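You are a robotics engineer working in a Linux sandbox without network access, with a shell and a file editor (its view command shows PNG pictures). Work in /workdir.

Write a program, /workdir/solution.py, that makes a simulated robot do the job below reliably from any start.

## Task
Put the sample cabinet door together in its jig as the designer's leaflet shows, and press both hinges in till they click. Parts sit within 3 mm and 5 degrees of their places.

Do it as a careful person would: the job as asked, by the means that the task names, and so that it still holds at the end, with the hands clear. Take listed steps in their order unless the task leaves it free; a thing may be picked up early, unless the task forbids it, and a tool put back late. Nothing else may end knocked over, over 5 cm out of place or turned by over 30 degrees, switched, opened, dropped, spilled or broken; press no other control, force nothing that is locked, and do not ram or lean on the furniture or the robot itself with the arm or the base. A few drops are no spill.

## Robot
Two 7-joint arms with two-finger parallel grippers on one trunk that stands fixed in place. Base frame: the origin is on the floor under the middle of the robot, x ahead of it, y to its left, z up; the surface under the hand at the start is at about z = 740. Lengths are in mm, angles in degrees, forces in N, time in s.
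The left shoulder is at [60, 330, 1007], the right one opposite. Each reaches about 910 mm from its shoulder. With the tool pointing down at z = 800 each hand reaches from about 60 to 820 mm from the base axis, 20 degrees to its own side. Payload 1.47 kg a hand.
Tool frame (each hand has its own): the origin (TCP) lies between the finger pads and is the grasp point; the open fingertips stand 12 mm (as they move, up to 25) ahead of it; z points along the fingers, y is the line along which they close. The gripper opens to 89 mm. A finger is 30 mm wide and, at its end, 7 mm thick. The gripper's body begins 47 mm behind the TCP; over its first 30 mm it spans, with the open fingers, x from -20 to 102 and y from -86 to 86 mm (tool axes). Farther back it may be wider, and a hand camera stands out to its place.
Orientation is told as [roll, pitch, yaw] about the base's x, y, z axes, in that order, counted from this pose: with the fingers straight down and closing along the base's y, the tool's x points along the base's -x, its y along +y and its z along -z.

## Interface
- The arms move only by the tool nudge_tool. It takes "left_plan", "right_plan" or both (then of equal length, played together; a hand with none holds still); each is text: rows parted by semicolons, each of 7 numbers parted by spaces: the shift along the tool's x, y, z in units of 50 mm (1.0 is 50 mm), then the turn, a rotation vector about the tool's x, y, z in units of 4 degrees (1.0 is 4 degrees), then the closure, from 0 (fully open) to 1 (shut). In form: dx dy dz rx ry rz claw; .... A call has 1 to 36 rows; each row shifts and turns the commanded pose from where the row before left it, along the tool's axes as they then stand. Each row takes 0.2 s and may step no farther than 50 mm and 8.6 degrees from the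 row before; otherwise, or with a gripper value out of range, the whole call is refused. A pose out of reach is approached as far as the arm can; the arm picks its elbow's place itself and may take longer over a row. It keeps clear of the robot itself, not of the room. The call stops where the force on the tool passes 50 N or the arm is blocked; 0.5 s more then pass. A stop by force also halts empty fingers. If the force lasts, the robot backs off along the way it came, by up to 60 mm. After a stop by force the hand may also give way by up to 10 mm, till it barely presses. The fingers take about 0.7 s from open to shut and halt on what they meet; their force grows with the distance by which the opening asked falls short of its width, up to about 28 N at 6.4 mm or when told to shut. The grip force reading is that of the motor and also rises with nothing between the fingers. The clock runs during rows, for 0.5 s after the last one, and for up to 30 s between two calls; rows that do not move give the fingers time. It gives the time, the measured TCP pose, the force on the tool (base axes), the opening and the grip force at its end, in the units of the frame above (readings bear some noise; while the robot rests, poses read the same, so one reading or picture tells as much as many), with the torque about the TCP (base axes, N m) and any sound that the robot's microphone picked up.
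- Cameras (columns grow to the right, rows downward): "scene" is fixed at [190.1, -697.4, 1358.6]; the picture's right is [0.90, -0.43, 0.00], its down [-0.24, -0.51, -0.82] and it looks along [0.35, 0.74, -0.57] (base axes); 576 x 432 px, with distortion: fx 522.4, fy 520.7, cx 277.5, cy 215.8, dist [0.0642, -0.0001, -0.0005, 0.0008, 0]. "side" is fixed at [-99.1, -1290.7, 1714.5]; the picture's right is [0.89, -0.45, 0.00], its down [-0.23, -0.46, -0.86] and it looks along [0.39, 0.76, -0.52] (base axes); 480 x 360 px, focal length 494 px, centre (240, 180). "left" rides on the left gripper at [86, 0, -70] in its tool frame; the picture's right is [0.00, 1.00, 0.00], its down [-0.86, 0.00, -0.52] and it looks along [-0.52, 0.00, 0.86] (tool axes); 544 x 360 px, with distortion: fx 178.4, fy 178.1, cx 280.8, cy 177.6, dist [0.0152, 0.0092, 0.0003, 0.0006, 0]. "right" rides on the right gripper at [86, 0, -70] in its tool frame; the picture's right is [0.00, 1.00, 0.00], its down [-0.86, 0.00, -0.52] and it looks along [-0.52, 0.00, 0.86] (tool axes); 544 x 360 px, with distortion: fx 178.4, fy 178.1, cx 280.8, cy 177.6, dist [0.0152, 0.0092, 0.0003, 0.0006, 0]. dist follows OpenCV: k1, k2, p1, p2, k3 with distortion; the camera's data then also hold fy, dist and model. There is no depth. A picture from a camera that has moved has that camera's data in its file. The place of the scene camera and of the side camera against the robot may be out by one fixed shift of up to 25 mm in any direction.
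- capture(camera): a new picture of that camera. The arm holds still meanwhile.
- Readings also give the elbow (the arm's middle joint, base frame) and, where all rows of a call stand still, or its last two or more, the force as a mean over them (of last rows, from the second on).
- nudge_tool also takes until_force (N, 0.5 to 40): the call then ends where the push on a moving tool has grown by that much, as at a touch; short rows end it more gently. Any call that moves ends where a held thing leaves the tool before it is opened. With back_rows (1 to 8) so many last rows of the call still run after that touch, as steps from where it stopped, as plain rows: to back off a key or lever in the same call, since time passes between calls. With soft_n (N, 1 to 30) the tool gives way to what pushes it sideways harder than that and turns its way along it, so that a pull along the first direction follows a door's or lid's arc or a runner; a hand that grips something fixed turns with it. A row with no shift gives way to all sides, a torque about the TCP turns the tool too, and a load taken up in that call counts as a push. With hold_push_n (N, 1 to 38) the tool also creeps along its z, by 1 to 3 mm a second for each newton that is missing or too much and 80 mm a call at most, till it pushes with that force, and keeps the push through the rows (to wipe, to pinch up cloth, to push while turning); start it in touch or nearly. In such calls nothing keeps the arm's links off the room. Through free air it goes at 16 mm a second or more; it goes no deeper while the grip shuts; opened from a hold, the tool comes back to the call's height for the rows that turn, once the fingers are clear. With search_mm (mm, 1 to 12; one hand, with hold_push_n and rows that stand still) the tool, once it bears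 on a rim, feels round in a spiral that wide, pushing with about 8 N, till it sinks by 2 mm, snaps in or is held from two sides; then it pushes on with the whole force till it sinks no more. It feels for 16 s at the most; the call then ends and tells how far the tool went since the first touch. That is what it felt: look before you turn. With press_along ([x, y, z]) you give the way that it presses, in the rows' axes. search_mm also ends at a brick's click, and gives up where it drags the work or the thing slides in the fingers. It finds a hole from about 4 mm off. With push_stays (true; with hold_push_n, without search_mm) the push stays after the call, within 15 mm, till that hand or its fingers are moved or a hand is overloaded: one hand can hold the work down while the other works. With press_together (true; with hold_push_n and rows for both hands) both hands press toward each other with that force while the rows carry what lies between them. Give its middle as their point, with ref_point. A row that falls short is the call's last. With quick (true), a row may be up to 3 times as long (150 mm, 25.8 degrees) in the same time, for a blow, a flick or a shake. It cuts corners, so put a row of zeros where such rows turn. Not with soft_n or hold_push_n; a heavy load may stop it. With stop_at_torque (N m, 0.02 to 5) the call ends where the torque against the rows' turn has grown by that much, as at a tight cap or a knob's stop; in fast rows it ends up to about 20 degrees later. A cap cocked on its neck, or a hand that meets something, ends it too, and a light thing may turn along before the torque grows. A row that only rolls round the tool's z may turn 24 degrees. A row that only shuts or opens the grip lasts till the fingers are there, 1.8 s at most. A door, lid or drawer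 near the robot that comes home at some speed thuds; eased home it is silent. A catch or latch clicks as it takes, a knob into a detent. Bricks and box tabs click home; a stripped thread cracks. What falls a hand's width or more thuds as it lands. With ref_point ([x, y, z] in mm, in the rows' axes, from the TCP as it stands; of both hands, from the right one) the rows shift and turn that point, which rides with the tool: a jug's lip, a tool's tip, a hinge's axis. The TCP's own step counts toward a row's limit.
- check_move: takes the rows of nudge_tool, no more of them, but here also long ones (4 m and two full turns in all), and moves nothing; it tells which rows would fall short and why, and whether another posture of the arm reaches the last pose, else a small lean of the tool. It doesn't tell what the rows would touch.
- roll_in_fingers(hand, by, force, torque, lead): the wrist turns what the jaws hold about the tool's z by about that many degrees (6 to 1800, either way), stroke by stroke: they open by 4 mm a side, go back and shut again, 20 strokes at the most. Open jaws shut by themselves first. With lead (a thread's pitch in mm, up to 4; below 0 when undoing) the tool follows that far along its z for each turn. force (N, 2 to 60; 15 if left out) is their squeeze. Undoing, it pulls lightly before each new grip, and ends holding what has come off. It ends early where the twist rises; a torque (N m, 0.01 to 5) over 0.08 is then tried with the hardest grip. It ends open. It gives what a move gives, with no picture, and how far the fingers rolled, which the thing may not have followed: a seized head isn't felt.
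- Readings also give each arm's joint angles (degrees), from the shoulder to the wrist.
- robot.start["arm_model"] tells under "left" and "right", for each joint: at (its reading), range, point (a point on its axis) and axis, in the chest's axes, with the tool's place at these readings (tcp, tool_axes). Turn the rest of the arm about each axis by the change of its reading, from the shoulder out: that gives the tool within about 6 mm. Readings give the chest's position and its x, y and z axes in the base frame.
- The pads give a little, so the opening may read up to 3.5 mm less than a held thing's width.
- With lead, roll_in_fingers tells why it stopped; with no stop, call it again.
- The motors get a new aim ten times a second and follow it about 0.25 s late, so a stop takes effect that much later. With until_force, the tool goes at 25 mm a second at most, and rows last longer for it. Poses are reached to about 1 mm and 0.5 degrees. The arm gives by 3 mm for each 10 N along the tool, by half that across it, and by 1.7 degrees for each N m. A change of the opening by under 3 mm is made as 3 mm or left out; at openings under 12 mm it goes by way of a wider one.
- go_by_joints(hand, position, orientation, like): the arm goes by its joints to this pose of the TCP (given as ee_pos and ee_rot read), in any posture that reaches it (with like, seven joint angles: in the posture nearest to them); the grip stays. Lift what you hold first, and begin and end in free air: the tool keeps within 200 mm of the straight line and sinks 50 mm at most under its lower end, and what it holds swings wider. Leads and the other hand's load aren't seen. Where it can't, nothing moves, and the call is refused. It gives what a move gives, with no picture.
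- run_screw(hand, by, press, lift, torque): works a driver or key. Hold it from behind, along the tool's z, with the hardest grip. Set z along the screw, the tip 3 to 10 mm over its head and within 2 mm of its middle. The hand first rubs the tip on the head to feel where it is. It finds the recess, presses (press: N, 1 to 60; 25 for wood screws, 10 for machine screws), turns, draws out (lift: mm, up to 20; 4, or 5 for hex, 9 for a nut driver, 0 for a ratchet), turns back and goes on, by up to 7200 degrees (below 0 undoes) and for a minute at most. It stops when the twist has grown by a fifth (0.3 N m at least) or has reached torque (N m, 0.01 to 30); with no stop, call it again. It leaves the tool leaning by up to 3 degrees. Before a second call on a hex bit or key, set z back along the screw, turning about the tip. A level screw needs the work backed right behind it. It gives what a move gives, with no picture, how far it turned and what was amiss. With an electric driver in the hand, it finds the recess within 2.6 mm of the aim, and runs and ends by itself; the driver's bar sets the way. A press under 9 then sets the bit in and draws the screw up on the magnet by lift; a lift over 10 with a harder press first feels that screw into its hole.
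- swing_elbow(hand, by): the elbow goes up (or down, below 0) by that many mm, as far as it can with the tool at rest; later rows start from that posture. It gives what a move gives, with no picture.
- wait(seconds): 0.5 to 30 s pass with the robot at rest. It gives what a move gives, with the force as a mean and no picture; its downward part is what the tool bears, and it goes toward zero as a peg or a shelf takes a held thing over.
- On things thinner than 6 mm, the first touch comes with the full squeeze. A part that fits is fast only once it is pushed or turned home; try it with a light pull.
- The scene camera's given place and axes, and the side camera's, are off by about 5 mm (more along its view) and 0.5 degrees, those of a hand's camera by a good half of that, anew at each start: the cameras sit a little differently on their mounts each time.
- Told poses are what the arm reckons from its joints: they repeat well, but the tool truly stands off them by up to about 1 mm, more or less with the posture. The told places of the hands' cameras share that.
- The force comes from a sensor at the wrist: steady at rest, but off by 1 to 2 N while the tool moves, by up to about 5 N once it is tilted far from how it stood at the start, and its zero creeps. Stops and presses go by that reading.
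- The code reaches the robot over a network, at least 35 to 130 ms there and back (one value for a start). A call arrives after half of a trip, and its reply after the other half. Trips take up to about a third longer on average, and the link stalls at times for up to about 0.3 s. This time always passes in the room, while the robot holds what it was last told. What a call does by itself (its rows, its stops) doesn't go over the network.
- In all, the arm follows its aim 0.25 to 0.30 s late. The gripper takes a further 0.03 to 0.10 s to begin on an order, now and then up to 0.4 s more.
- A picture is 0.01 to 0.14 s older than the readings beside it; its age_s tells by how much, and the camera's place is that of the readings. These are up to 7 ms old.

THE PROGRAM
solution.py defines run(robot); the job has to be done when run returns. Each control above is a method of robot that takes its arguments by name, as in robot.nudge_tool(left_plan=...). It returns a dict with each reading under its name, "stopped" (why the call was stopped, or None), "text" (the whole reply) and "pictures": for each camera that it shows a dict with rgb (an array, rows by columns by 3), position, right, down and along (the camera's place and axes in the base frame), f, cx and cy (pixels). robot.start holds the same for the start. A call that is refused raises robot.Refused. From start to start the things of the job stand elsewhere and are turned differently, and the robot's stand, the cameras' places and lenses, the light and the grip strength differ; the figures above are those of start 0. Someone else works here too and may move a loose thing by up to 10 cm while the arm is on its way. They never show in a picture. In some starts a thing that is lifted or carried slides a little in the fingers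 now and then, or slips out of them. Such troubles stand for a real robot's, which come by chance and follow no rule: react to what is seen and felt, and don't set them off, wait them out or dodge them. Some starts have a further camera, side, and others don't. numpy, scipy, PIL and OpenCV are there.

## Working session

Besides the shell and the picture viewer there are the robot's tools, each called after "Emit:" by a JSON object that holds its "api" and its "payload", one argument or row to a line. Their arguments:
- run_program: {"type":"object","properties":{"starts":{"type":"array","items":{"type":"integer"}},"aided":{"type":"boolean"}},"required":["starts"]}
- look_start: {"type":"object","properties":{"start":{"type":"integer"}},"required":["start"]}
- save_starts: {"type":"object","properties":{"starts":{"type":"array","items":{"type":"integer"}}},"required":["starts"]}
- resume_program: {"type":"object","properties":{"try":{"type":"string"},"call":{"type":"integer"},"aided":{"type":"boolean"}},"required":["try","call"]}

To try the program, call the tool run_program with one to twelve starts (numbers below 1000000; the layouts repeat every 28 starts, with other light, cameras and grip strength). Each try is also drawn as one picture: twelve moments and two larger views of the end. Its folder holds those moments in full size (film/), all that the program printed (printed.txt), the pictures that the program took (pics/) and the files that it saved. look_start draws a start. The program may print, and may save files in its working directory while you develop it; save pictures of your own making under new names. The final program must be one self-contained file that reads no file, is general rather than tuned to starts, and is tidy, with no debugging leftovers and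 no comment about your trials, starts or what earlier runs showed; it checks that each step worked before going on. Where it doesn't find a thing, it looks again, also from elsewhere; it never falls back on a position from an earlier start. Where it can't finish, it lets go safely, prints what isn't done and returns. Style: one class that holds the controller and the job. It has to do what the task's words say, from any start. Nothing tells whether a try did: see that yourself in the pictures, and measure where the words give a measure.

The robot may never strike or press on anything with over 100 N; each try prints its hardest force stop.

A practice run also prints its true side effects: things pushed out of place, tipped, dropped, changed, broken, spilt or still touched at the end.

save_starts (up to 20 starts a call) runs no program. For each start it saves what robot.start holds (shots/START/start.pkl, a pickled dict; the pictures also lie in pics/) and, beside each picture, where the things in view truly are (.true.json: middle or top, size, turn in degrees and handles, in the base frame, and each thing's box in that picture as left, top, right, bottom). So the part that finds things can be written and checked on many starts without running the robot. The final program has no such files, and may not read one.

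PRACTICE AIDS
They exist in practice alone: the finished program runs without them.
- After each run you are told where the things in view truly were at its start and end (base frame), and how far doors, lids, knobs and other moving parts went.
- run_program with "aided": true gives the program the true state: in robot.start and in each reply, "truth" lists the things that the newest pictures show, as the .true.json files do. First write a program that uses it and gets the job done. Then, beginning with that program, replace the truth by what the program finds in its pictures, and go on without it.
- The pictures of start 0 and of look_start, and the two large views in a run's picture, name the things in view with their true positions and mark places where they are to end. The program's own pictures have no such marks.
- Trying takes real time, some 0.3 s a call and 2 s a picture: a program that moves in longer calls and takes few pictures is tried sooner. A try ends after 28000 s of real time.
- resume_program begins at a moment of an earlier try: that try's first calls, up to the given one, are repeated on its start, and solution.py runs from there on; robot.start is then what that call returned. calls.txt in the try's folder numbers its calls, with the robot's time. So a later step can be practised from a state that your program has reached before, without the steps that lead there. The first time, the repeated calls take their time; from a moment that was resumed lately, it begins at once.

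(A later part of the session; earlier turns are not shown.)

```bash
cd /workdir && cat src/g_grips.py src/h_seats.py src/m_control.py
```

```text
# ---------------------------------------------------------------------------------------- grips

FINGER_PLAY = 12.0
APPROACH, LIFT, HOVER = 80.0, 60.0, 30.0
SKEWS = ([(0, 0)], [(15, 0), (-15, 0), (30, 0), (-30, 0), (0, 4), (0, 7), (0, 10)])
# Shifts along and across a part and turns about the vertical to try where it lands on a ledge.
DODGES = {"rail": [(x, y, 0) for x, y in ((2, 0), (-2, 0), (0, 2), (0, -2), (4, 0), (-4, 0))],
          "slat": [(1.3, 0, 0), (-1.3, 0, 0), (0, 0, 0.8), (0, 0, -0.8), (2.5, 0, 0), (-2.5, 0, 0),
                   (1.3, 1.5, 0.8), (-1.3, -1.5, 0.8), (1.3, -1.5, -0.8), (-1.3, 1.5, -0.8)],
          "hinge stile": [(1.3, 0, 0), (-1.3, 0, 0), (0, 0, 0.5), (0, 0, -0.5), (0, 2, 0), (0, -2, 0),
                          (2.6, 0, 0), (-2.6, 0, 0)],
          "hinge": [(x, y, 0) for x, y in ((1.5, 0), (-1.5, 0), (0, 1.5), (0, -1.5))]}
# How far short of its seat a part may be let go, with the cost of that, and the push that seats it.
SHORTS = {"slat": ((0, 0), (6, 1.5), (12, 3), (20, 5)), "hinge": ((8, 0),)}
PUSHES = {"rail": 12, "slat": 8, "hinge stile": 20, "hinge": 40}
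# Shifts along the tool's x and z and turns about its y by which a part may have slid.
SLIDES = [(0, 0, 0), (5, 0, 0), (-5, 0, 0), (0, 6, 0), (0, 0, 8), (0, 0, -8), (0, 12, 0),
          (12, 0, 0), (-12, 0, 0), (0, 0, 18), (0, 0, -18)]
MOST_SETBACKS = 4


def make_grips(shape, closing):
    """Tool poses in the part's frame that pinch it along one of its axes, and their costs."""
    half = box_parts(shape.solids[0])[2]
    width, axis = 2 * half[closing], np.eye(3)[closing]
    short, long = sorted({0, 1, 2} - {closing}, key=lambda index: half[index])
    half = half.clip(max=90)

    def grid(short_ticks, long_ticks):
        return np.array([u * np.eye(3)[short] + v * np.eye(3)[long]
                         for u in short_ticks for v in long_ticks])

    face = grid(np.linspace(-1, 1, 12) * (0.5 if shape is HINGE else half[short]),
                np.linspace(-1, 1, 45) * half[long])
    tips = grid(np.linspace(-1, 1, 11) * (half[short] - 2), np.linspace(-1, 1, 13) * half[long])
    along = np.eye(3)[long]
    turns = np.array([turn(axis, angle) @ pose(rotation=np.c_[side * np.cross(axis, along), side * axis, along])
                      for angle in range(0, 360, 10) for side in (-1, 1)])
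    tools = (np.array([pose(tip) for tip in tips])[:, None] @ turns).reshape(-1, 4, 4)
    local = apply(inverse(tools), face)
    touching = (np.abs(local[..., 0]) < 13.5) & (local[..., 2] < -1.5) & (local[..., 2] > -36)
    counts = touching.sum(1)
    centres = touching @ face / counts.clip(1)[:, None]
    tools = tools @ shift(z=-fingertip(width))
    body = np.concatenate([gripper_boxes(width)[4:], gripper_boxes(width + FINGER_PLAY)[4:]])
    good = (counts > 0.3 * counts.max()) & (box_gaps(tools[:, None] @ body, 0, shape.solids).min(1) > 5)
    good &= box_gaps(tools[:, None] @ gripper_boxes(width)[4:6], 0, shape.solids).min(1) > 3
    costs = counts.max() / counts.clip(1) + ((centres / (25, 25, 45)) ** 2).sum(1)
    return SimpleNamespace(width=width, tools=tools[good], centres=centres[good], costs=costs[good])


GRIPS = {shape.name: [make_grips(shape, axis) for axis in axes]
         for shape, axes in ((RAIL, (1, 0)), (SLAT, (0,)), (STILE, (0,)), (HINGE, (1,)))}


def room_costs(tools, opening, sweeps, obstacles):
    """Grows as the gripper, swept from each tool pose, comes near obstacles; infinite at a touch."""
    gaps = box_gaps(tools[:, None] @ gripper_boxes(opening), np.reshape(sweeps, (-1, 1, 3)), obstacles)
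    pads, rest = gaps[:, :4].min(1), gaps[:, 4:].min(1)
    costs = ((3.5 - pads).clip(0) / 2) ** 2 + ((12 - rest) / 6) ** 2
    return np.where((pads > 1.4) & (rest > 4), costs, np.inf)


def make_goal(frame, cost=0.0, seat=None, short=0.0):
    """A pose at which to let go of a part: on the board, or in a seat and short of its end."""
    return SimpleNamespace(frame=shift(z=short) @ frame, home=frame, cost=cost, seat=seat, short=short,
                           depth=0.0 if seat is None else seat.depth - short)


def cheapest(plans):
    return min((plan for plan in plans if plan is not None), key=lambda plan: plan.cost, default=None)


# ---------------------------------------------------------------------------------- the leaflet

SHOULDER = STILE_HEIGHT + RAIL_LENGTH
DOOR_TOP = SHOULDER + STILE_HEIGHT
HINGE_PROUD = 17.0
STILE_SEAT = shift(z=SHOULDER + STILE_HEIGHT / 2)


def make_seat(step, name, shape, kind, frame, mouth, guide, lead=0.0):
    """A part's place in the jig's frame.

    The part enters at the height of the mouth, after passing between other parts for the length
    of the lead. The guide is what a camera sees of the mouth.
    """
    foot = apply(frame @ shape.solids, -Z)[:, 2].min()
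    return SimpleNamespace(step=step, name=name, shape=shape, kind=kind, frame=frame, guide=guide,
                           lead=lead, mouth=np.r_[frame[:2, 3], mouth], depth=mouth - foot + lead)


def rail_seat(name, kind, y):
    frame = shift(0, y, STILE_HEIGHT + RAIL_LENGTH / 2) @ turn(Z, 180 * (y > 0))
    return make_seat(0, name, RAIL, kind, frame, STILE_HEIGHT, JIG)


def rail_tops(places):
    edges = np.r_[box_edges(RAIL_BODY, True), TENON_EDGES[TENON_EDGES[:, 0, 2] > 0]].reshape(-1, 3)
    frames = [shift(0, y, SHOULDER - RAIL_LENGTH / 2) for y in places]
    return make_shape(NO_BOXES, [apply(frame, edges).reshape(-1, 2, 3) for frame in frames], 3)


def slat_seat(row, kind, side):
    frame = shift(0, side * RAIL_PITCH / 2, STILE_HEIGHT - GROOVE_DEPTH + 40 * row - 20)
    return make_seat(row, f"the {kind} slat of row {row}", SLAT, kind, frame, SHOULDER,
                     rail_tops((0, side * RAIL_PITCH)), TENON_LENGTH)


def hinge_seat(name, y):
    guide = make_shape(NO_BOXES, [box_edges(STILE_SEAT @ STILE_BODY, True), ring(7.0) + (0, y, DOOR_TOP)], 4)
    return make_seat(5, name, HINGE, "hinge", shift(0, y, DOOR_TOP + HINGE_PROUD - HINGE_LENGTH / 2), DOOR_TOP, guide)


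SEATS = [rail_seat("the middle rail", "middle", 0), rail_seat("the left end rail", "end", RAIL_PITCH),
         rail_seat("the right end rail", "end", -RAIL_PITCH),
         *[slat_seat(row, kind, side) for row in (1, 2, 3) for kind, side in (("teal", 1), ("cream", -1))],
         make_seat(4, "the hinge stile", STILE, "stile", STILE_SEAT, SHOULDER + TENON_LENGTH,
                   rail_tops((-RAIL_PITCH, 0, RAIL_PITCH))),
         hinge_seat("the left hinge", 130), hinge_seat("the right hinge", -130)]


# ------------------------------------------------------------------------------------ the robot

# Where each hand looks in the jig's frame: x, y, the tool's yaw and the camera's distance.
SURVEY = {"left": [(0, 60, 10, 260), (0, 150, 90, 220), (0, 260, 180, 260), (0, 80, 270, 220)],
          "right": [(80, -120, -10, 260), (70, -330, -10, 260), (-130, -300, -10, 260),
                    (0, -320, -90, 260), (110, -300, 180, 260), (110, -60, 180, 260),
                    (-120, -100, 180, 260), (0, -150, 90, 260)]}
# The room that is left to the leaflet and the loose parts until they have been seen.
UNSEEN = np.array([shift(235, 0, -9) @ turn(Y, 28) @ box((0, 20), 260, (0, 320)),
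                   box(240, (-450, 400), (0, 100))])


class DoorAssembler:
    """Moves the arms, keeps track of the parts and builds the door."""

    def __init__(self, robot):
        self.robot = robot
        self.reading = robot.start
        self.arms = {hand: arm_model(robot.start["arm_model"][hand], robot.start["chest position"],
                                     hand == "left") for hand in HANDS}
        self.closure = dict.fromkeys(HANDS, 0.0)
        self.aims = dict.fromkeys(HANDS)
        self.held = dict.fromkeys(HANDS)
        self.mounts = dict.fromkeys(HANDS, CAMERA_MOUNT)
        self.gains = dict.fromkeys(HANDS, np.ones(3, np.float32))
        self.random = np.random.default_rng(0)
        self.working = None
        self.clicked = False
        self.jig = None
        self.leaflet = None
        self.parts = []
        self.views = []

    # ---- readings and plain moves

    def tool(self, hand):
        angles = Rotation.from_euler("xyz", self.reading[f"{hand}_ee_rot"], degrees=True)
        return pose(self.reading[f"{hand}_ee_pos"], angles.as_matrix() @ TOOL_DOWN)

    def joints(self, hand):
        return np.array(self.reading[f"{hand}_joint angles"], float)

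    def opening(self, hand):
        return self.reading[f"{hand}_opening"]

    def force(self, hand):
        return np.array(self.reading[f"{hand}_wrist_force"], float)

    def aim(self, hand):
        """The pose that the arm was last sent to, which its rows start from."""
        aim, give = self.aims[hand], 8 + 1.5 * np.linalg.norm(self.force(hand))
        return self.tool(hand) if aim is None or apart(aim, self.tool(hand))[0] > give else aim

    def nudge(self, hand, rows, **options):
        """Plays rows of shift (mm) and turn (degrees) in tool axes; tells if the call stopped."""
        rows, aim = np.array(rows, float), self.aim(hand)
        plan = ";".join(" ".join(f"{value:.5f}" for value in (*row[:3] / 50, *row[3:] / 4,
                                                              self.closure[hand])) for row in rows)
        self.reading = self.robot.nudge_tool(**{f"{hand}_plan": plan}, **options)
        for row in rows:
            aim = twisted(aim, np.r_[row[:3], np.radians(row[3:])])
        self.aims[hand] = None if self.reading["stopped"] else aim
        self.clicked |= any(sound in self.reading["text"] for sound in ("snap", "click"))
        return bool(self.reading["stopped"])

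    def slide(self, hand, target, step=20.0, **options):
        """Goes straight to the target in rows of at most step mm; tells if the call stopped."""
        twist = twist_between(self.aim(hand), target)
        count = int(min(36, 1 + max(np.linalg.norm(twist[:3]) / step,
                                    np.degrees(np.linalg.norm(twist[3:])) / 4)))
        rows = [np.r_[Rotation.from_rotvec(twist[3:] * row / count).inv().apply(twist[:3]),
                      np.degrees(twist[3:])] / count for row in range(count)]
        return self.nudge(hand, rows, **options)

    def set_opening(self, hand, opening):
        closure = float(np.clip(1 - opening / FULL_OPENING, 0, 1))
        if closure != self.closure[hand]:
            self.closure[hand] = closure
            self.nudge(hand, np.zeros((1, 6)))

    # ---- keeping clear

    def fixtures(self):
        return self.jig @ np.concatenate([JIG.solids, RACKS])

    def part_solids(self, without=None):
        return np.concatenate([NO_BOXES] + [part.pose @ part.shape.solids for part in self.parts
                                            if part is not without and part.hand is None])

    def obstacles(self, without=None):
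        return np.concatenate([self.jig @ ROOM, TRUNK, self.fixtures(), self.leaflet,
                               self.part_solids(without)])

    def hand_solids(self, hand):
        """The gripper and what it holds, in the tool's frame."""
        solids, part = gripper_boxes(self.opening(hand)), self.held[hand]
        return solids if part is None else np.concatenate([solids, part.grip @ part.shape.solids])

    def arm_clearance(self, hand, joints, obstacles):
        """For each posture, how near the links come to the obstacles and to the other arm."""
        other = other_hand(hand)
        balls, radii = link_balls(self.arms[hand], joints)[:, 3:], LINK_BALLS[3:, 4]
        others = link_balls(self.arms[other], self.joints(other)[None])[0]
        solids = np.concatenate([obstacles, self.tool(other) @ self.hand_solids(other)])
        gaps = np.linalg.norm(balls[:, :, None] - others, axis=-1) - LINK_BALLS[:, 4] - 10
        return (np.minimum(box_distance(balls, solids, 100), gaps.min(2)) - radii).min(1)

    def path_clearance(self, hand, joints, obstacles):
        """The same for the whole arm with its gripper and load."""
        arm, other = self.arms[hand], other_hand(hand)
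        skin = apply(tool_poses(arm, joints), box_skin(self.hand_solids(hand), 20))
        solids = np.concatenate([obstacles, self.tool(other) @ self.hand_solids(other)])
        others = link_balls(self.arms[other], self.joints(other)[None])
        balls = np.concatenate([link_balls(arm, joints)[:, :15], others.repeat(len(joints), 0)], 1)
        gaps = (np.linalg.norm(skin[:, ::7, None] - balls[:, None], axis=-1)
                - np.r_[LINK_BALLS[:15, 4], LINK_BALLS[:, 4]] - 10)
        return np.min([box_distance(skin, solids, 40).min(1), gaps.min((1, 2)),
                       self.arm_clearance(hand, joints, obstacles)], axis=0)

    def posture_costs(self, hand, joints, obstacles):
        room = self.arm_clearance(hand, joints, obstacles)
        return np.where(room > 12, posture_cost(self.arms[hand], joints) + ((35 - room).clip(0) / 15) ** 2, np.inf)

    def postures(self, hand, targets, obstacles, travel=0.0):
        """For each tool pose the best clear posture and its cost, infinite where there is none."""
        arm, targets = self.arms[hand], np.asarray(targets)
        best, costs = np.zeros((len(targets), 7)), np.full(len(targets), np.inf)
        near = np.flatnonzero(within_reach(arm, targets))
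        if len(near):
            seeds = posture_seeds(arm, targets[near])
            seeds = np.concatenate([seeds, np.tile(self.joints(hand), (len(near), 1, 1))], 1)
            joints, arrived = solve_joints(arm, targets[near].repeat(seeds.shape[1], 0),
                                           seeds.reshape(-1, 7))
            cost = np.where(arrived, travel * np.abs(joints - self.joints(hand)).max(1) / 100, np.inf)
            if arrived.any():
                cost[arrived] += self.posture_costs(hand, joints[arrived], obstacles)
            cost = cost.reshape(len(near), -1)
            best[near] = joints.reshape(len(near), -1, 7)[np.arange(len(near)), cost.argmin(1)]
            costs[near] = cost.min(1)
        return best, costs

    def route(self, hand, goal):
        """Postures that lead to the goal on clear, straight joint moves, or None."""
        arm, obstacles = self.arms[hand], self.obstacles()
        ends = np.array([self.joints(hand), goal])
        at_ends = self.path_clearance(hand, ends, obstacles)
        checked = {}
        if at_ends[1] < 1:
            return None

        def clear(first, second):
            path = np.linspace(first, second, 3 + int(np.abs(second - first).max() / 3))
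            away = np.abs(path[:, None] - ends).max(2)
            wanted = np.minimum(22, (at_ends - 1.5 + 0.5 * (away - 2).clip(0)).min(1))
            return (self.path_clearance(hand, path, obstacles) > wanted).all()

        if clear(*ends):
            return [goal]
        tools = tool_poses(arm, ends)
        lifted = [shift(-back, 0, height) @ tools @ shift(z=-away) for back, height, away in (
            (0, 60, 0), (0, 0, 70), (40, 130, 0), (0, 90, 60), (100, 220, 0))]
        raised, arrived = solve_joints(arm, np.concatenate(lifted), np.tile(ends, (len(lifted), 1)))
        nodes = np.r_[ends, raised[arrived]]
        for spread in (0.5, 1, 1.5, 2):
            first, second = nodes[self.random.integers(len(nodes), size=(2, 120))]
            samples = first + (second - first) * self.random.normal(0.5, 0.5, (120, 7)).clip(0, 1)
            samples += spread * self.random.normal(0, (15, 20, 10, 20, 30, 25, 10), samples.shape)
            samples = samples.clip(arm.range[:, 0] + 8, arm.range[:, 1] - 8)
            nodes = np.r_[nodes, samples[self.path_clearance(hand, samples, obstacles) > 30][:30]]
            lengths = 15 + np.linalg.norm((nodes[:, None] - nodes) * JOINT_WEIGHTS, axis=-1)
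            for _ in range(80):
                for edge in (edge for edge, free in checked.items() if not free):
                    lengths[edge] = lengths[edge[::-1]] = np.inf
                onward = dijkstra(lengths, indices=1, return_predecessors=True)[1]
                if onward[0] < 0:
                    break
                path = [0]
                while path[-1] != 1:
                    edge = (path[-1], onward[path[-1]])
                    if edge not in checked:
                        checked[edge] = clear(*nodes[list(edge)])
                    if not checked[edge]:
                        break
                    path.append(edge[1])
                else:
                    return list(nodes[path[1:]])
        return None

    def swing(self, hand, goal, splits=3):
        """One straight joint move, halved while it is long or the robot refuses it."""
        start = self.joints(hand)
        if np.abs(goal - start)[:6].max() < 50 or not splits:
            target = tool_poses(self.arms[hand], goal[None])[0]
            angles = Rotation.from_matrix(target[:3, :3] @ TOOL_DOWN).as_euler("xyz", degrees=True)
            try:
                self.reading = self.robot.go_by_joints(
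                    hand=hand, position=target[:3, 3].tolist(), orientation=angles.tolist(),
                    like=goal.tolist())
                self.aims[hand] = None if self.reading["stopped"] else target
                return not self.reading["stopped"]
            except self.robot.Refused:
                if not splits:
                    return False
        return self.swing(hand, (start + goal) / 2, splits - 1) and self.swing(hand, goal, splits - 1)

    def withdraw(self, hand):
        """Backs the hand out of a tight place on the straight way that leaves it most room."""
        tool, obstacles, lengths = self.aim(hand), self.obstacles(), np.arange(0, 161, 8.0)
        if self.path_clearance(hand, self.joints(hand)[None], obstacles)[0] > 15:
            return
        ways = []
        for way in unit([Z, Z - tool[:3, 2], -tool[:3, 2], Z - X]):
            tools = np.array([pose(way * length) @ tool for length in lengths])
            joints, arrived = solve_joints(self.arms[hand], tools, np.tile(self.joints(hand), (len(tools), 1)))
            room = np.where(arrived, self.path_clearance(hand, joints, obstacles), -99)
            merit = room.clip(max=24) - 6 * (room[0] - np.minimum.accumulate(room)) - lengths / 40
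            ways.append((merit.max(), tools[merit.argmax()]))
        self.slide(hand, max(ways, key=lambda way: way[0])[1], 10)

    def travel(self, hand, goal):
        """Takes the arm to a posture through free air; tells if it arrived."""
        self.withdraw(hand)
        route = self.route(hand, goal)
        return route is not None and all(self.swing(hand, posture) for posture in route)

    def reach_any(self, hand, targets, penalties=0.0):
        """Goes to the most convenient of the tool poses and gives its index, or None."""
        obstacles = self.obstacles()
        joints, costs = self.postures(hand, targets, obstacles, travel=1.0)
        costs = np.where(self.path_clearance(hand, joints, obstacles) > 12, costs + penalties, np.inf)
        for index in np.argsort(costs)[:4]:
            if np.isfinite(costs[index]) and self.travel(hand, joints[index]):
                return index
        return None

    def park(self, hand):
        sign = self.arms[hand].sign
        self.reach_any(hand, [shift(x, -y * sign, 1080) @ turn(Z, -yaw * sign) @ pose(rotation=TOOL_DOWN)
                              for x, y in ((300, 300), (330, 260)) for yaw in range(45, 320, 45)])

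    # ---- looking

    def view_of(self, hand, picture):
        view = make_view(picture, hand, self.tool(hand), self.mounts[hand], self.opening(hand))
        view.image *= self.gains[hand]
        return view

    def snap(self, hand):
        return self.view_of(hand, self.robot.capture(camera=hand)["pictures"][hand])

    def look_at(self, hand, point, distance, yaws, leans=(0, 15, 30)):
        """A picture of the point with the tool at one of the yaws, leaning out as need be."""
        outward = unit(np.cross(Z, point - self.arms[hand].points[0]))
        choices = list(itertools.product(yaws, leans, (0, 50, 100)))
        targets = [pose(point) @ turn(outward, -lean) @ turn(Z, yaw) @ pose(rotation=TOOL_DOWN)
                   @ pose(-apply(CAMERA_MOUNT, unit((0, -0.3, 1)) * (distance + farther)))
                   for yaw, lean, farther in choices]
        if self.reach_any(hand, targets, np.dot(choices, (0, 0.1, 0.06))) is None:
            return None
        return self.snap(hand)

    def survey(self):
        """Pictures of the whole board from all round, first by one hand and then by the other."""
        views = []
        for hand in HANDS[::-1] if self.working == "right" else HANDS:
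            self.take_turn(hand)
            self.set_opening(hand, FULL_OPENING)
            for x, y, yaw, distance in SURVEY[hand]:
                yaws = [yaw, yaw - 20, yaw + 20]
                views.append(self.look_at(hand, apply(self.jig, (x, y, 20)), distance, yaws))
        return [view for view in views if view is not None]

    def find_jig(self):
        """Finds the jig and the leaflet and calibrates the cameras; gives the pictures taken."""
        views = [self.view_of(hand, self.reading["pictures"][hand]) for hand in HANDS]
        self.jig = find_board(views)
        self.leaflet = self.jig @ UNSEEN
        views += self.survey()
        self.jig, self.mounts = calibrate(views, JIG, self.jig, NO_BOXES)
        white = apply(self.jig, [(x, y, STILE_HEIGHT) for x in (-8, 8) for y in range(-190, 191, 10)])
        for hand in HANDS:
            own = [view for view in views if view.hand == hand]
            self.gains[hand] = 200 / usual(colour_samples(own, white, self.jig @ JIG.solids))
            for view in own:
                view.image *= self.gains[hand]
        self.leaflet = find_leaflet(views, self.jig) @ LEAFLET.solids
        return views
```

```bash
cd /workdir && cat src/n_plan.py src/o_handle.py
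```

```text
    # ---- planning

    def reach_costs(self, hand, tools, ways):
        """What it costs the arm to stand at each tool pose and to go the ways from it."""
        arm, obstacles = self.arms[hand], self.obstacles()
        keys = np.c_[tools[:, :3, 3] / 25, tools[:, :3, 1:3].reshape(-1, 6) * 10].round()
        _, chosen, spread = np.unique(keys + 0.0, axis=0, return_index=True, return_inverse=True)
        joints, costs = self.postures(hand, tools[chosen], obstacles)
        for way in ways:
            live = np.flatnonzero(np.isfinite(costs))
            if len(live):
                moved, arrived = solve_joints(arm, way(tools[chosen[live]]), joints[live], 20)
                costs[live] = np.where(arrived, np.maximum(costs[live], self.posture_costs(
                    hand, moved, obstacles)), np.inf)
        return costs[spread.ravel()], joints[spread.ravel()]

    def pick_options(self, hand, part, frame, grips, skews):
        """The tool poses, opening and costs of the grips on the part, for each skew of the hand.

        A skewed hand is yawed or leans outward; as it closes, the part turns to suit it.
        """
        obstacles, frames, options = self.obstacles(without=part), [frame], []
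        if part.shape is HINGE:
            level = levelled(frame, 2)
            level = min(level, level @ turn(Z, 90), key=lambda spun: abs(spun[2, 1]))
            spins = range(0, 180, 30) if abs(frame[2, 2]) > 0.7 else (0, 15, -15)
            frames = [level @ turn(Z, spin) for spin in spins]
        for start, (yaw, lean) in itertools.product(frames, skews):
            tools, pivots = start @ grips.tools, apply(start, grips.centres)
            pivots[:, 2] = start[2, 3] - np.abs((start @ part.shape.solids[0])[2, :3]).sum()
            outward = unit(np.cross(pivots - self.arms[hand].points[0], Z))
            turns = Rotation.from_rotvec(yaw * Z + lean * outward, degrees=True).as_matrix()
            tools[:, :3, 3] = pivots + np.einsum("nij,nj->ni", turns, tools[:, :3, 3] - pivots)
            tools[:, :3, :3] = turns @ tools[:, :3, :3]
            opening = min(FULL_OPENING, grips.width / np.cos(np.radians(yaw)) + FINGER_PLAY
                          + 40 * np.tan(np.radians(abs(yaw) + lean)))
            costs = (yaw / 15) ** 2 + (lean / 3) ** 2 + (tools[:, 2, 1] / 0.5) ** 2
            costs[tools[:, 2, 2] > 0.2] = np.inf
            live = np.flatnonzero(np.isfinite(costs))
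            costs[live] += room_costs(tools[live], opening, -APPROACH * tools[live, :3, 2], obstacles)
            live = np.flatnonzero(np.isfinite(costs))
            costs[live] += room_costs(tools[live], grips.width, LIFT * Z, obstacles) / 2
            live = np.flatnonzero(np.isfinite(costs))
            lifted = (tools[live] @ inverse(grips.tools[live]))[:, None] @ shrunk(part.shape.solids, 3)
            costs[live] += np.where(box_gaps(lifted, LIFT * Z, obstacles, 1.0).min(1) > 0, 0, 10)
            options.append(SimpleNamespace(tools=tools, costs=costs, opening=opening))
        return options

    def place_options(self, part, goals, grips, wanted):
        """For each goal, the tool poses that bring the part there in the wanted grips, and costs."""
        obstacles, options = self.obstacles(without=part), []
        for goal in goals:
            tools = goal.frame @ grips.tools
            costs = np.where(wanted & (tools[:, 2, 2] < 0.3), goal.cost, np.inf)
            live = np.flatnonzero(np.isfinite(costs))
            costs[live] += room_costs(tools[live], grips.width + FINGER_PLAY, (goal.depth + HOVER) * Z,
                                      obstacles)
            if goal.seat is not None:
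                sight = unit(apply(tools, CAMERA_MOUNT[:3, 3]) + (goal.depth + 5) * Z
                             - apply(self.jig, goal.seat.mouth))
                costs += ((0.6 - sight[:, 2]).clip(0) / 0.15) ** 2
            options.append(SimpleNamespace(tools=tools, costs=costs, goal=goal))
        return options

    def add_reach(self, hand, options, wanted, ways):
        """Each wanted grip's best option once the arm's reach is counted: cost, index, posture."""
        costs = np.where(wanted, [option.costs for option in options], np.inf)
        joints, live = np.zeros(costs.shape + (7,)), np.isfinite(costs)
        if live.any():
            tools = np.array([option.tools for option in options])[live]
            extra, joints[live] = self.reach_costs(hand, tools, ways)
            costs[live] += extra
        best, each = costs.argmin(0), np.arange(costs.shape[1])
        return costs[best, each], best, joints[best, each]

    def plans(self, hand, part, frame, goals, skews):
        """The best way, for each kind of grip, to take the part from the frame to one of the goals."""
        rise = max(goal.depth for goal in goals) + HOVER
        for grips in GRIPS[part.shape.name]:
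            picks = self.pick_options(hand, part, frame, grips, skews)
            wanted = np.isfinite([pick.costs for pick in picks]).any(0)
            places = self.place_options(part, goals, grips, wanted)
            wanted &= np.isfinite([place.costs for place in places]).any(0)
            pick_costs, pick, pick_joints = self.add_reach(hand, picks, wanted, (
                lambda tools: tools @ shift(z=-APPROACH), lambda tools: shift(z=LIFT) @ tools))
            place_costs, place, place_joints = self.add_reach(hand, places, np.isfinite(pick_costs), (
                lambda tools: shift(z=rise) @ tools,))
            costs = grips.costs + pick_costs + place_costs
            best = costs.argmin()
            if np.isfinite(costs[best]):
                yield SimpleNamespace(
                    hand=hand, part=part, cost=costs[best], width=grips.width,
                    grip=inverse(grips.tools[best]), opening=picks[pick[best]].opening,
                    grasp=picks[pick[best]].tools[best], pick_joints=pick_joints[best],
                    goal=places[place[best]].goal, place_joints=place_joints[best],
                    detail=(grips.costs[best], pick_costs[best], place_costs[best]))

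    def hands_for(self, point):
        return sorted(HANDS, key=lambda hand: np.linalg.norm(point - self.arms[hand].points[0]))

    def direct_plan(self, part, goals):
        """The cheapest way to a goal in one grip; harder ways are tried only while it is dear."""
        found = []
        for skews, hand in itertools.product(SKEWS, self.hands_for(part.pose[:3, 3])):
            found += self.plans(hand, part, part.pose, goals, skews)
            if found and cheapest(found).cost < min(goal.cost for goal in goals) + 6:
                break
        return cheapest(found)

    def resting_places(self, hand, part):
        """For each heading, a free and handy place where the part could lie on the board."""
        shape, shoulder = part.shape, self.arms[hand].points[0]
        flat = np.eye(4) if shape is STILE else turn(Y, 90)
        extent = np.abs((flat @ shape.solids)[:, :3]).sum(2).max(0)
        spots = np.array([shift(x, y, extent[2]) for x in range(-160, 181, 15) for y in range(-380, 381, 15)])
        obstacles = np.concatenate([self.fixtures(), self.leaflet, self.part_solids(without=part)])
        for yaw in range(0, 360, 30):
            frames = self.jig @ spots @ turn(Z, yaw)
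            corners = apply(frames, list(itertools.product(*zip(extent * 0.7, extent * -0.7))))
            on_board = np.abs(apply(inverse(self.jig @ BOARD), corners.reshape(-1, 3))[:, :2]) < 1
            room = box_gaps(frames @ box(*extent), LIFT * Z, obstacles, 45.0)
            reach = np.linalg.norm(frames[:, :2, 3] - shoulder[:2], axis=1)
            costs = ((45 - room) / 15) ** 2 + ((reach - 500) / 100) ** 2
            costs[(room < 10) | ~on_board.reshape(len(frames), -1).all(1)] = np.inf
            if np.isfinite(costs.min()):
                yield frames[costs.argmin()] @ flat

    def plan(self, part, goals):
        """The next move of the part: to a goal, or else to a place from which it can get there."""
        direct = self.direct_plan(part, goals)
        if direct is not None and direct.cost < 10:
            return direct
        stops = []
        for hand in self.hands_for(part.pose[:3, 3]):
            for frame in self.resting_places(hand, part):
                onward = cheapest(self.plans(hand, part, frame, goals, SKEWS[0]))
                if onward is not None and onward.cost < 9:
                    stops += [make_goal(frame @ same, cost=onward.cost + 3) for same in part.shape.symmetries]
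            if stops:
                break
        return cheapest([direct, self.direct_plan(part, stops) if stops else None])

    # ---- keeping track of the parts

    def screens(self, without=None):
        return np.concatenate([self.jig @ ROOM[:2], self.fixtures(), self.leaflet, self.part_solids(without)])

    def look_from(self, points, direction, hands=None, in_the_way=NO_BOXES, nearest=140):
        """A close picture that shows the points from about that direction, or None."""
        middle, screens = np.mean(points, 0), np.concatenate([self.screens(), in_the_way])
        sights = unit(unit(direction) + 0.45 * self.random.uniform(-1, 1, (24, 3)))
        eyes = middle + sights * nearest * self.random.uniform(1, 1.65, (24, 1))
        eyes = [eye for eye in eyes if eye[2] > middle[2] + 30
                and hidden(eye, points, screens, -0.5).mean() < 0.35]
        for hand in hands or self.hands_for(middle) if eyes else ():
            outward = unit(np.cross(middle - self.arms[hand].points[0], Z))
            turns = [turn(outward, lean) @ turn(Z, yaw) @ pose(rotation=TOOL_DOWN) @ pose(-CAMERA_MOUNT[:3, 3])
                     for lean in (0, 20, 40) for yaw in range(0, 360, 30)]
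            tools = np.array([pose(eye) @ lean for eye in eyes for lean in turns])
            local = apply(inverse(tools), points)
            flat = apply(inverse(CAMERA_MOUNT), local.reshape(-1, 3))
            shown = ((np.abs(flat[:, :2]) < flat[:, 2:] * (1.2, 0.85)).all(1)
                     & ~hidden(CAMERA_MOUNT[:3, 3], local.reshape(-1, 3), gripper_boxes(FULL_OPENING)[:-2], 2))
            tools = tools[shown.reshape(len(tools), -1).all(1)]
            tools = tools[box_gaps(tools[:, None] @ gripper_boxes(FULL_OPENING), 0, self.obstacles(), 16.0).min(1) > 15]
            if len(tools):
                offsets = apply(tools, CAMERA_MOUNT[:3, 3]) - middle
                self.take_turn(hand)
                self.set_opening(hand, FULL_OPENING)
                if self.reach_any(hand, tools, np.linalg.norm(offsets, axis=1) / 30
                                  + 5 * np.linalg.norm(unit(offsets) - unit(direction), axis=1)) is not None:
                    return self.snap(hand)
        return None

    def take_turn(self, hand):
        """Clears the other arm away before this one works, and this hand before it opens."""
        if not self.held[other_hand(hand)]:
            if self.working == other_hand(hand):
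                self.park(self.working)
            self.working = hand
        self.withdraw(hand)

    def refit(self, part, views, slack, reaches=(4, 3, 2, 2)):
        """The part's pose as the views show it, and how well they bear it out."""
        views, screens = views_for(part.shape, views), self.screens(without=part)
        frame = fit_pose(views, part.shape, part.pose, screens, slack, reaches)
        score = support(views, part.shape, frame, screens, 1.5)[0]
        return lying_flat(frame, self.jig) if part.shape is HINGE else frame, score

    def fit_grip(self, part, views, slides, slack):
        """The held part's likeliest pose from each of the slides in the fingers, and its support."""
        shape, screens, tool = part.shape, self.screens(), self.tool(part.hand)
        raw = views[-1]
        views, closing = views_for(shape, views), np.abs(part.grip[1, :3])
        slack = (0.4 + np.multiply(slack[0], 1 - closing), 0.3 + slack[1] * closing)
        fits = [fit_pose(views, shape, tool @ shift(x, 0, z) @ turn(Y, angle) @ part.grip, screens, slack,
                         (8, 5, 3, 2)) for x, z, angle in slides]
        scores = [support(views, shape, fit, screens)[0] + 0.05 * (not any(slide))
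                  for fit, slide in zip(fits, slides)]
        frame = fits[np.argmax(scores)]
        self.note("grip%d" % len(views), max(scores), twist_between(tool @ part.grip, frame) * (1, 1, 1, 57, 57, 57), self.truth(part, frame), view=raw, part=part, frame=frame)
        return frame, max(scores)

    def check_grip(self, part, view, doubtful=False):
        """Measures how the part sits in the fingers; tells if the pictures show it there.

        The hand's own camera sees a slat edge on and can only tell where it ends. If the part
        seems to have slid, the other hand's camera looks at it from the side.
        """
        shape, believed = part.shape, self.held_pose(part)
        if shape is SLAT:
            paint = usual(body_colour([view], shape, believed, NO_BOXES))
            painted = SimpleNamespace(**{**vars(view), "paint": paint if paint.any() else None})
            frame, score = self.fit_grip(part, [painted], SLIDES[:1], ((0, 4, 0), 0))
        else:
            frame, score = self.fit_grip(part, [view], SLIDES[:7], (5, 6))
        corners = box_edges(shape.solids[0]).reshape(-1, 3)

        def moved():
            return np.linalg.norm(apply(frame, corners) - apply(believed, corners), axis=1).max()

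        if doubtful or score < 0.3 or moved() > 3.5:
            beside = self.look_at_load(part)
            if beside is not None:
                frame, score = self.fit_grip(part, [view, beside], SLIDES, (6, 8))
            doubtful = moved() > 2
        if not doubtful and (shape is SLAT or shape is HINGE):
            frame = believed
        if score < 0.3:
            return False
        part.pose, part.grip = frame, inverse(view.tool) @ frame
        self.study(part, [view])
        view.gripper = np.concatenate([view.gripper, frame @ shape.solids])
        return True

    def look_at_load(self, part):
        """A picture of the held part from the side, taken by the other hand, or None."""
        tool, watcher = self.tool(part.hand), other_hand(part.hand)
        gripper = tool @ gripper_boxes(self.opening(part.hand))
        points = apply(self.held_pose(part) @ part.shape.solids[0], list(itertools.product((-1, 1), repeat=3)))
        toward = unit((self.arms[watcher].points[0] - tool[:3, 3]) * (1, 1, 0))
        side = tool[:3, 1] * np.sign(tool[:3, 1] @ toward)
        view = self.look_from(points, side + 0.5 * toward + 0.6 * Z, [watcher], gripper, 180)
        if view is not None:
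            view.gripper = np.concatenate([view.gripper, gripper])
            self.park(watcher)
        return view

    def sight(self, seat, views):
        """The jig's pose that lays the seat's mouth on the pictures; None if it is not there."""
        built = [inverse(self.jig) @ part.pose @ part.shape.screens for part in self.parts if part.seat]
        loose = [part.pose @ part.shape.solids for part in self.parts if not (part.seat or part.hand)]
        guide = SimpleNamespace(outline=seat.guide.outline, screens=np.concatenate([JIG.solids, *built]))
        screens = np.concatenate([NO_BOXES, *loose])
        jig = fit_pose(views, guide, self.jig, screens, ((1.5, 1.5, 0.5), (0.05, 0.05, 0.2)), (4, 3, 2, 2))
        score, count = support(views, guide, jig, screens)
        self.note("sight", score, count, apply(jig, seat.mouth) - apply(self.jig, seat.mouth), np.degrees(twist_between(self.jig, jig)[5]), view=views[-1], shapes=[(guide, jig)])
        if count < 12:
            return self.jig
        return jig if score > 0.35 else None

    def shows(self, part, views):
        return self.refit(part, views, (1, 0.7), (3, 2))[1] > 0.4

    def look_in_seat(self, seat, views):
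        """The pose of a part that sits in the seat or is on its way in, or None."""
        shape, screens = seat.shape, self.screens()
        views = views_for(shape, nearest_views(views, apply(self.jig, seat.mouth), 6))
        frames = [shift(z=height) @ self.jig @ seat.frame for height in np.arange(0, seat.depth + 2, 3)]
        frame = max(frames, key=lambda guess: support(views, shape, guess, screens, 2.0)[0])
        frame = fit_pose(views, shape, frame, screens, (2, 2), (3, 2, 2))
        self.note("in seat", seat.name, likelihood(views, shape, frame, screens))
        return frame if likelihood(views, shape, frame, screens) > SURE else None
```

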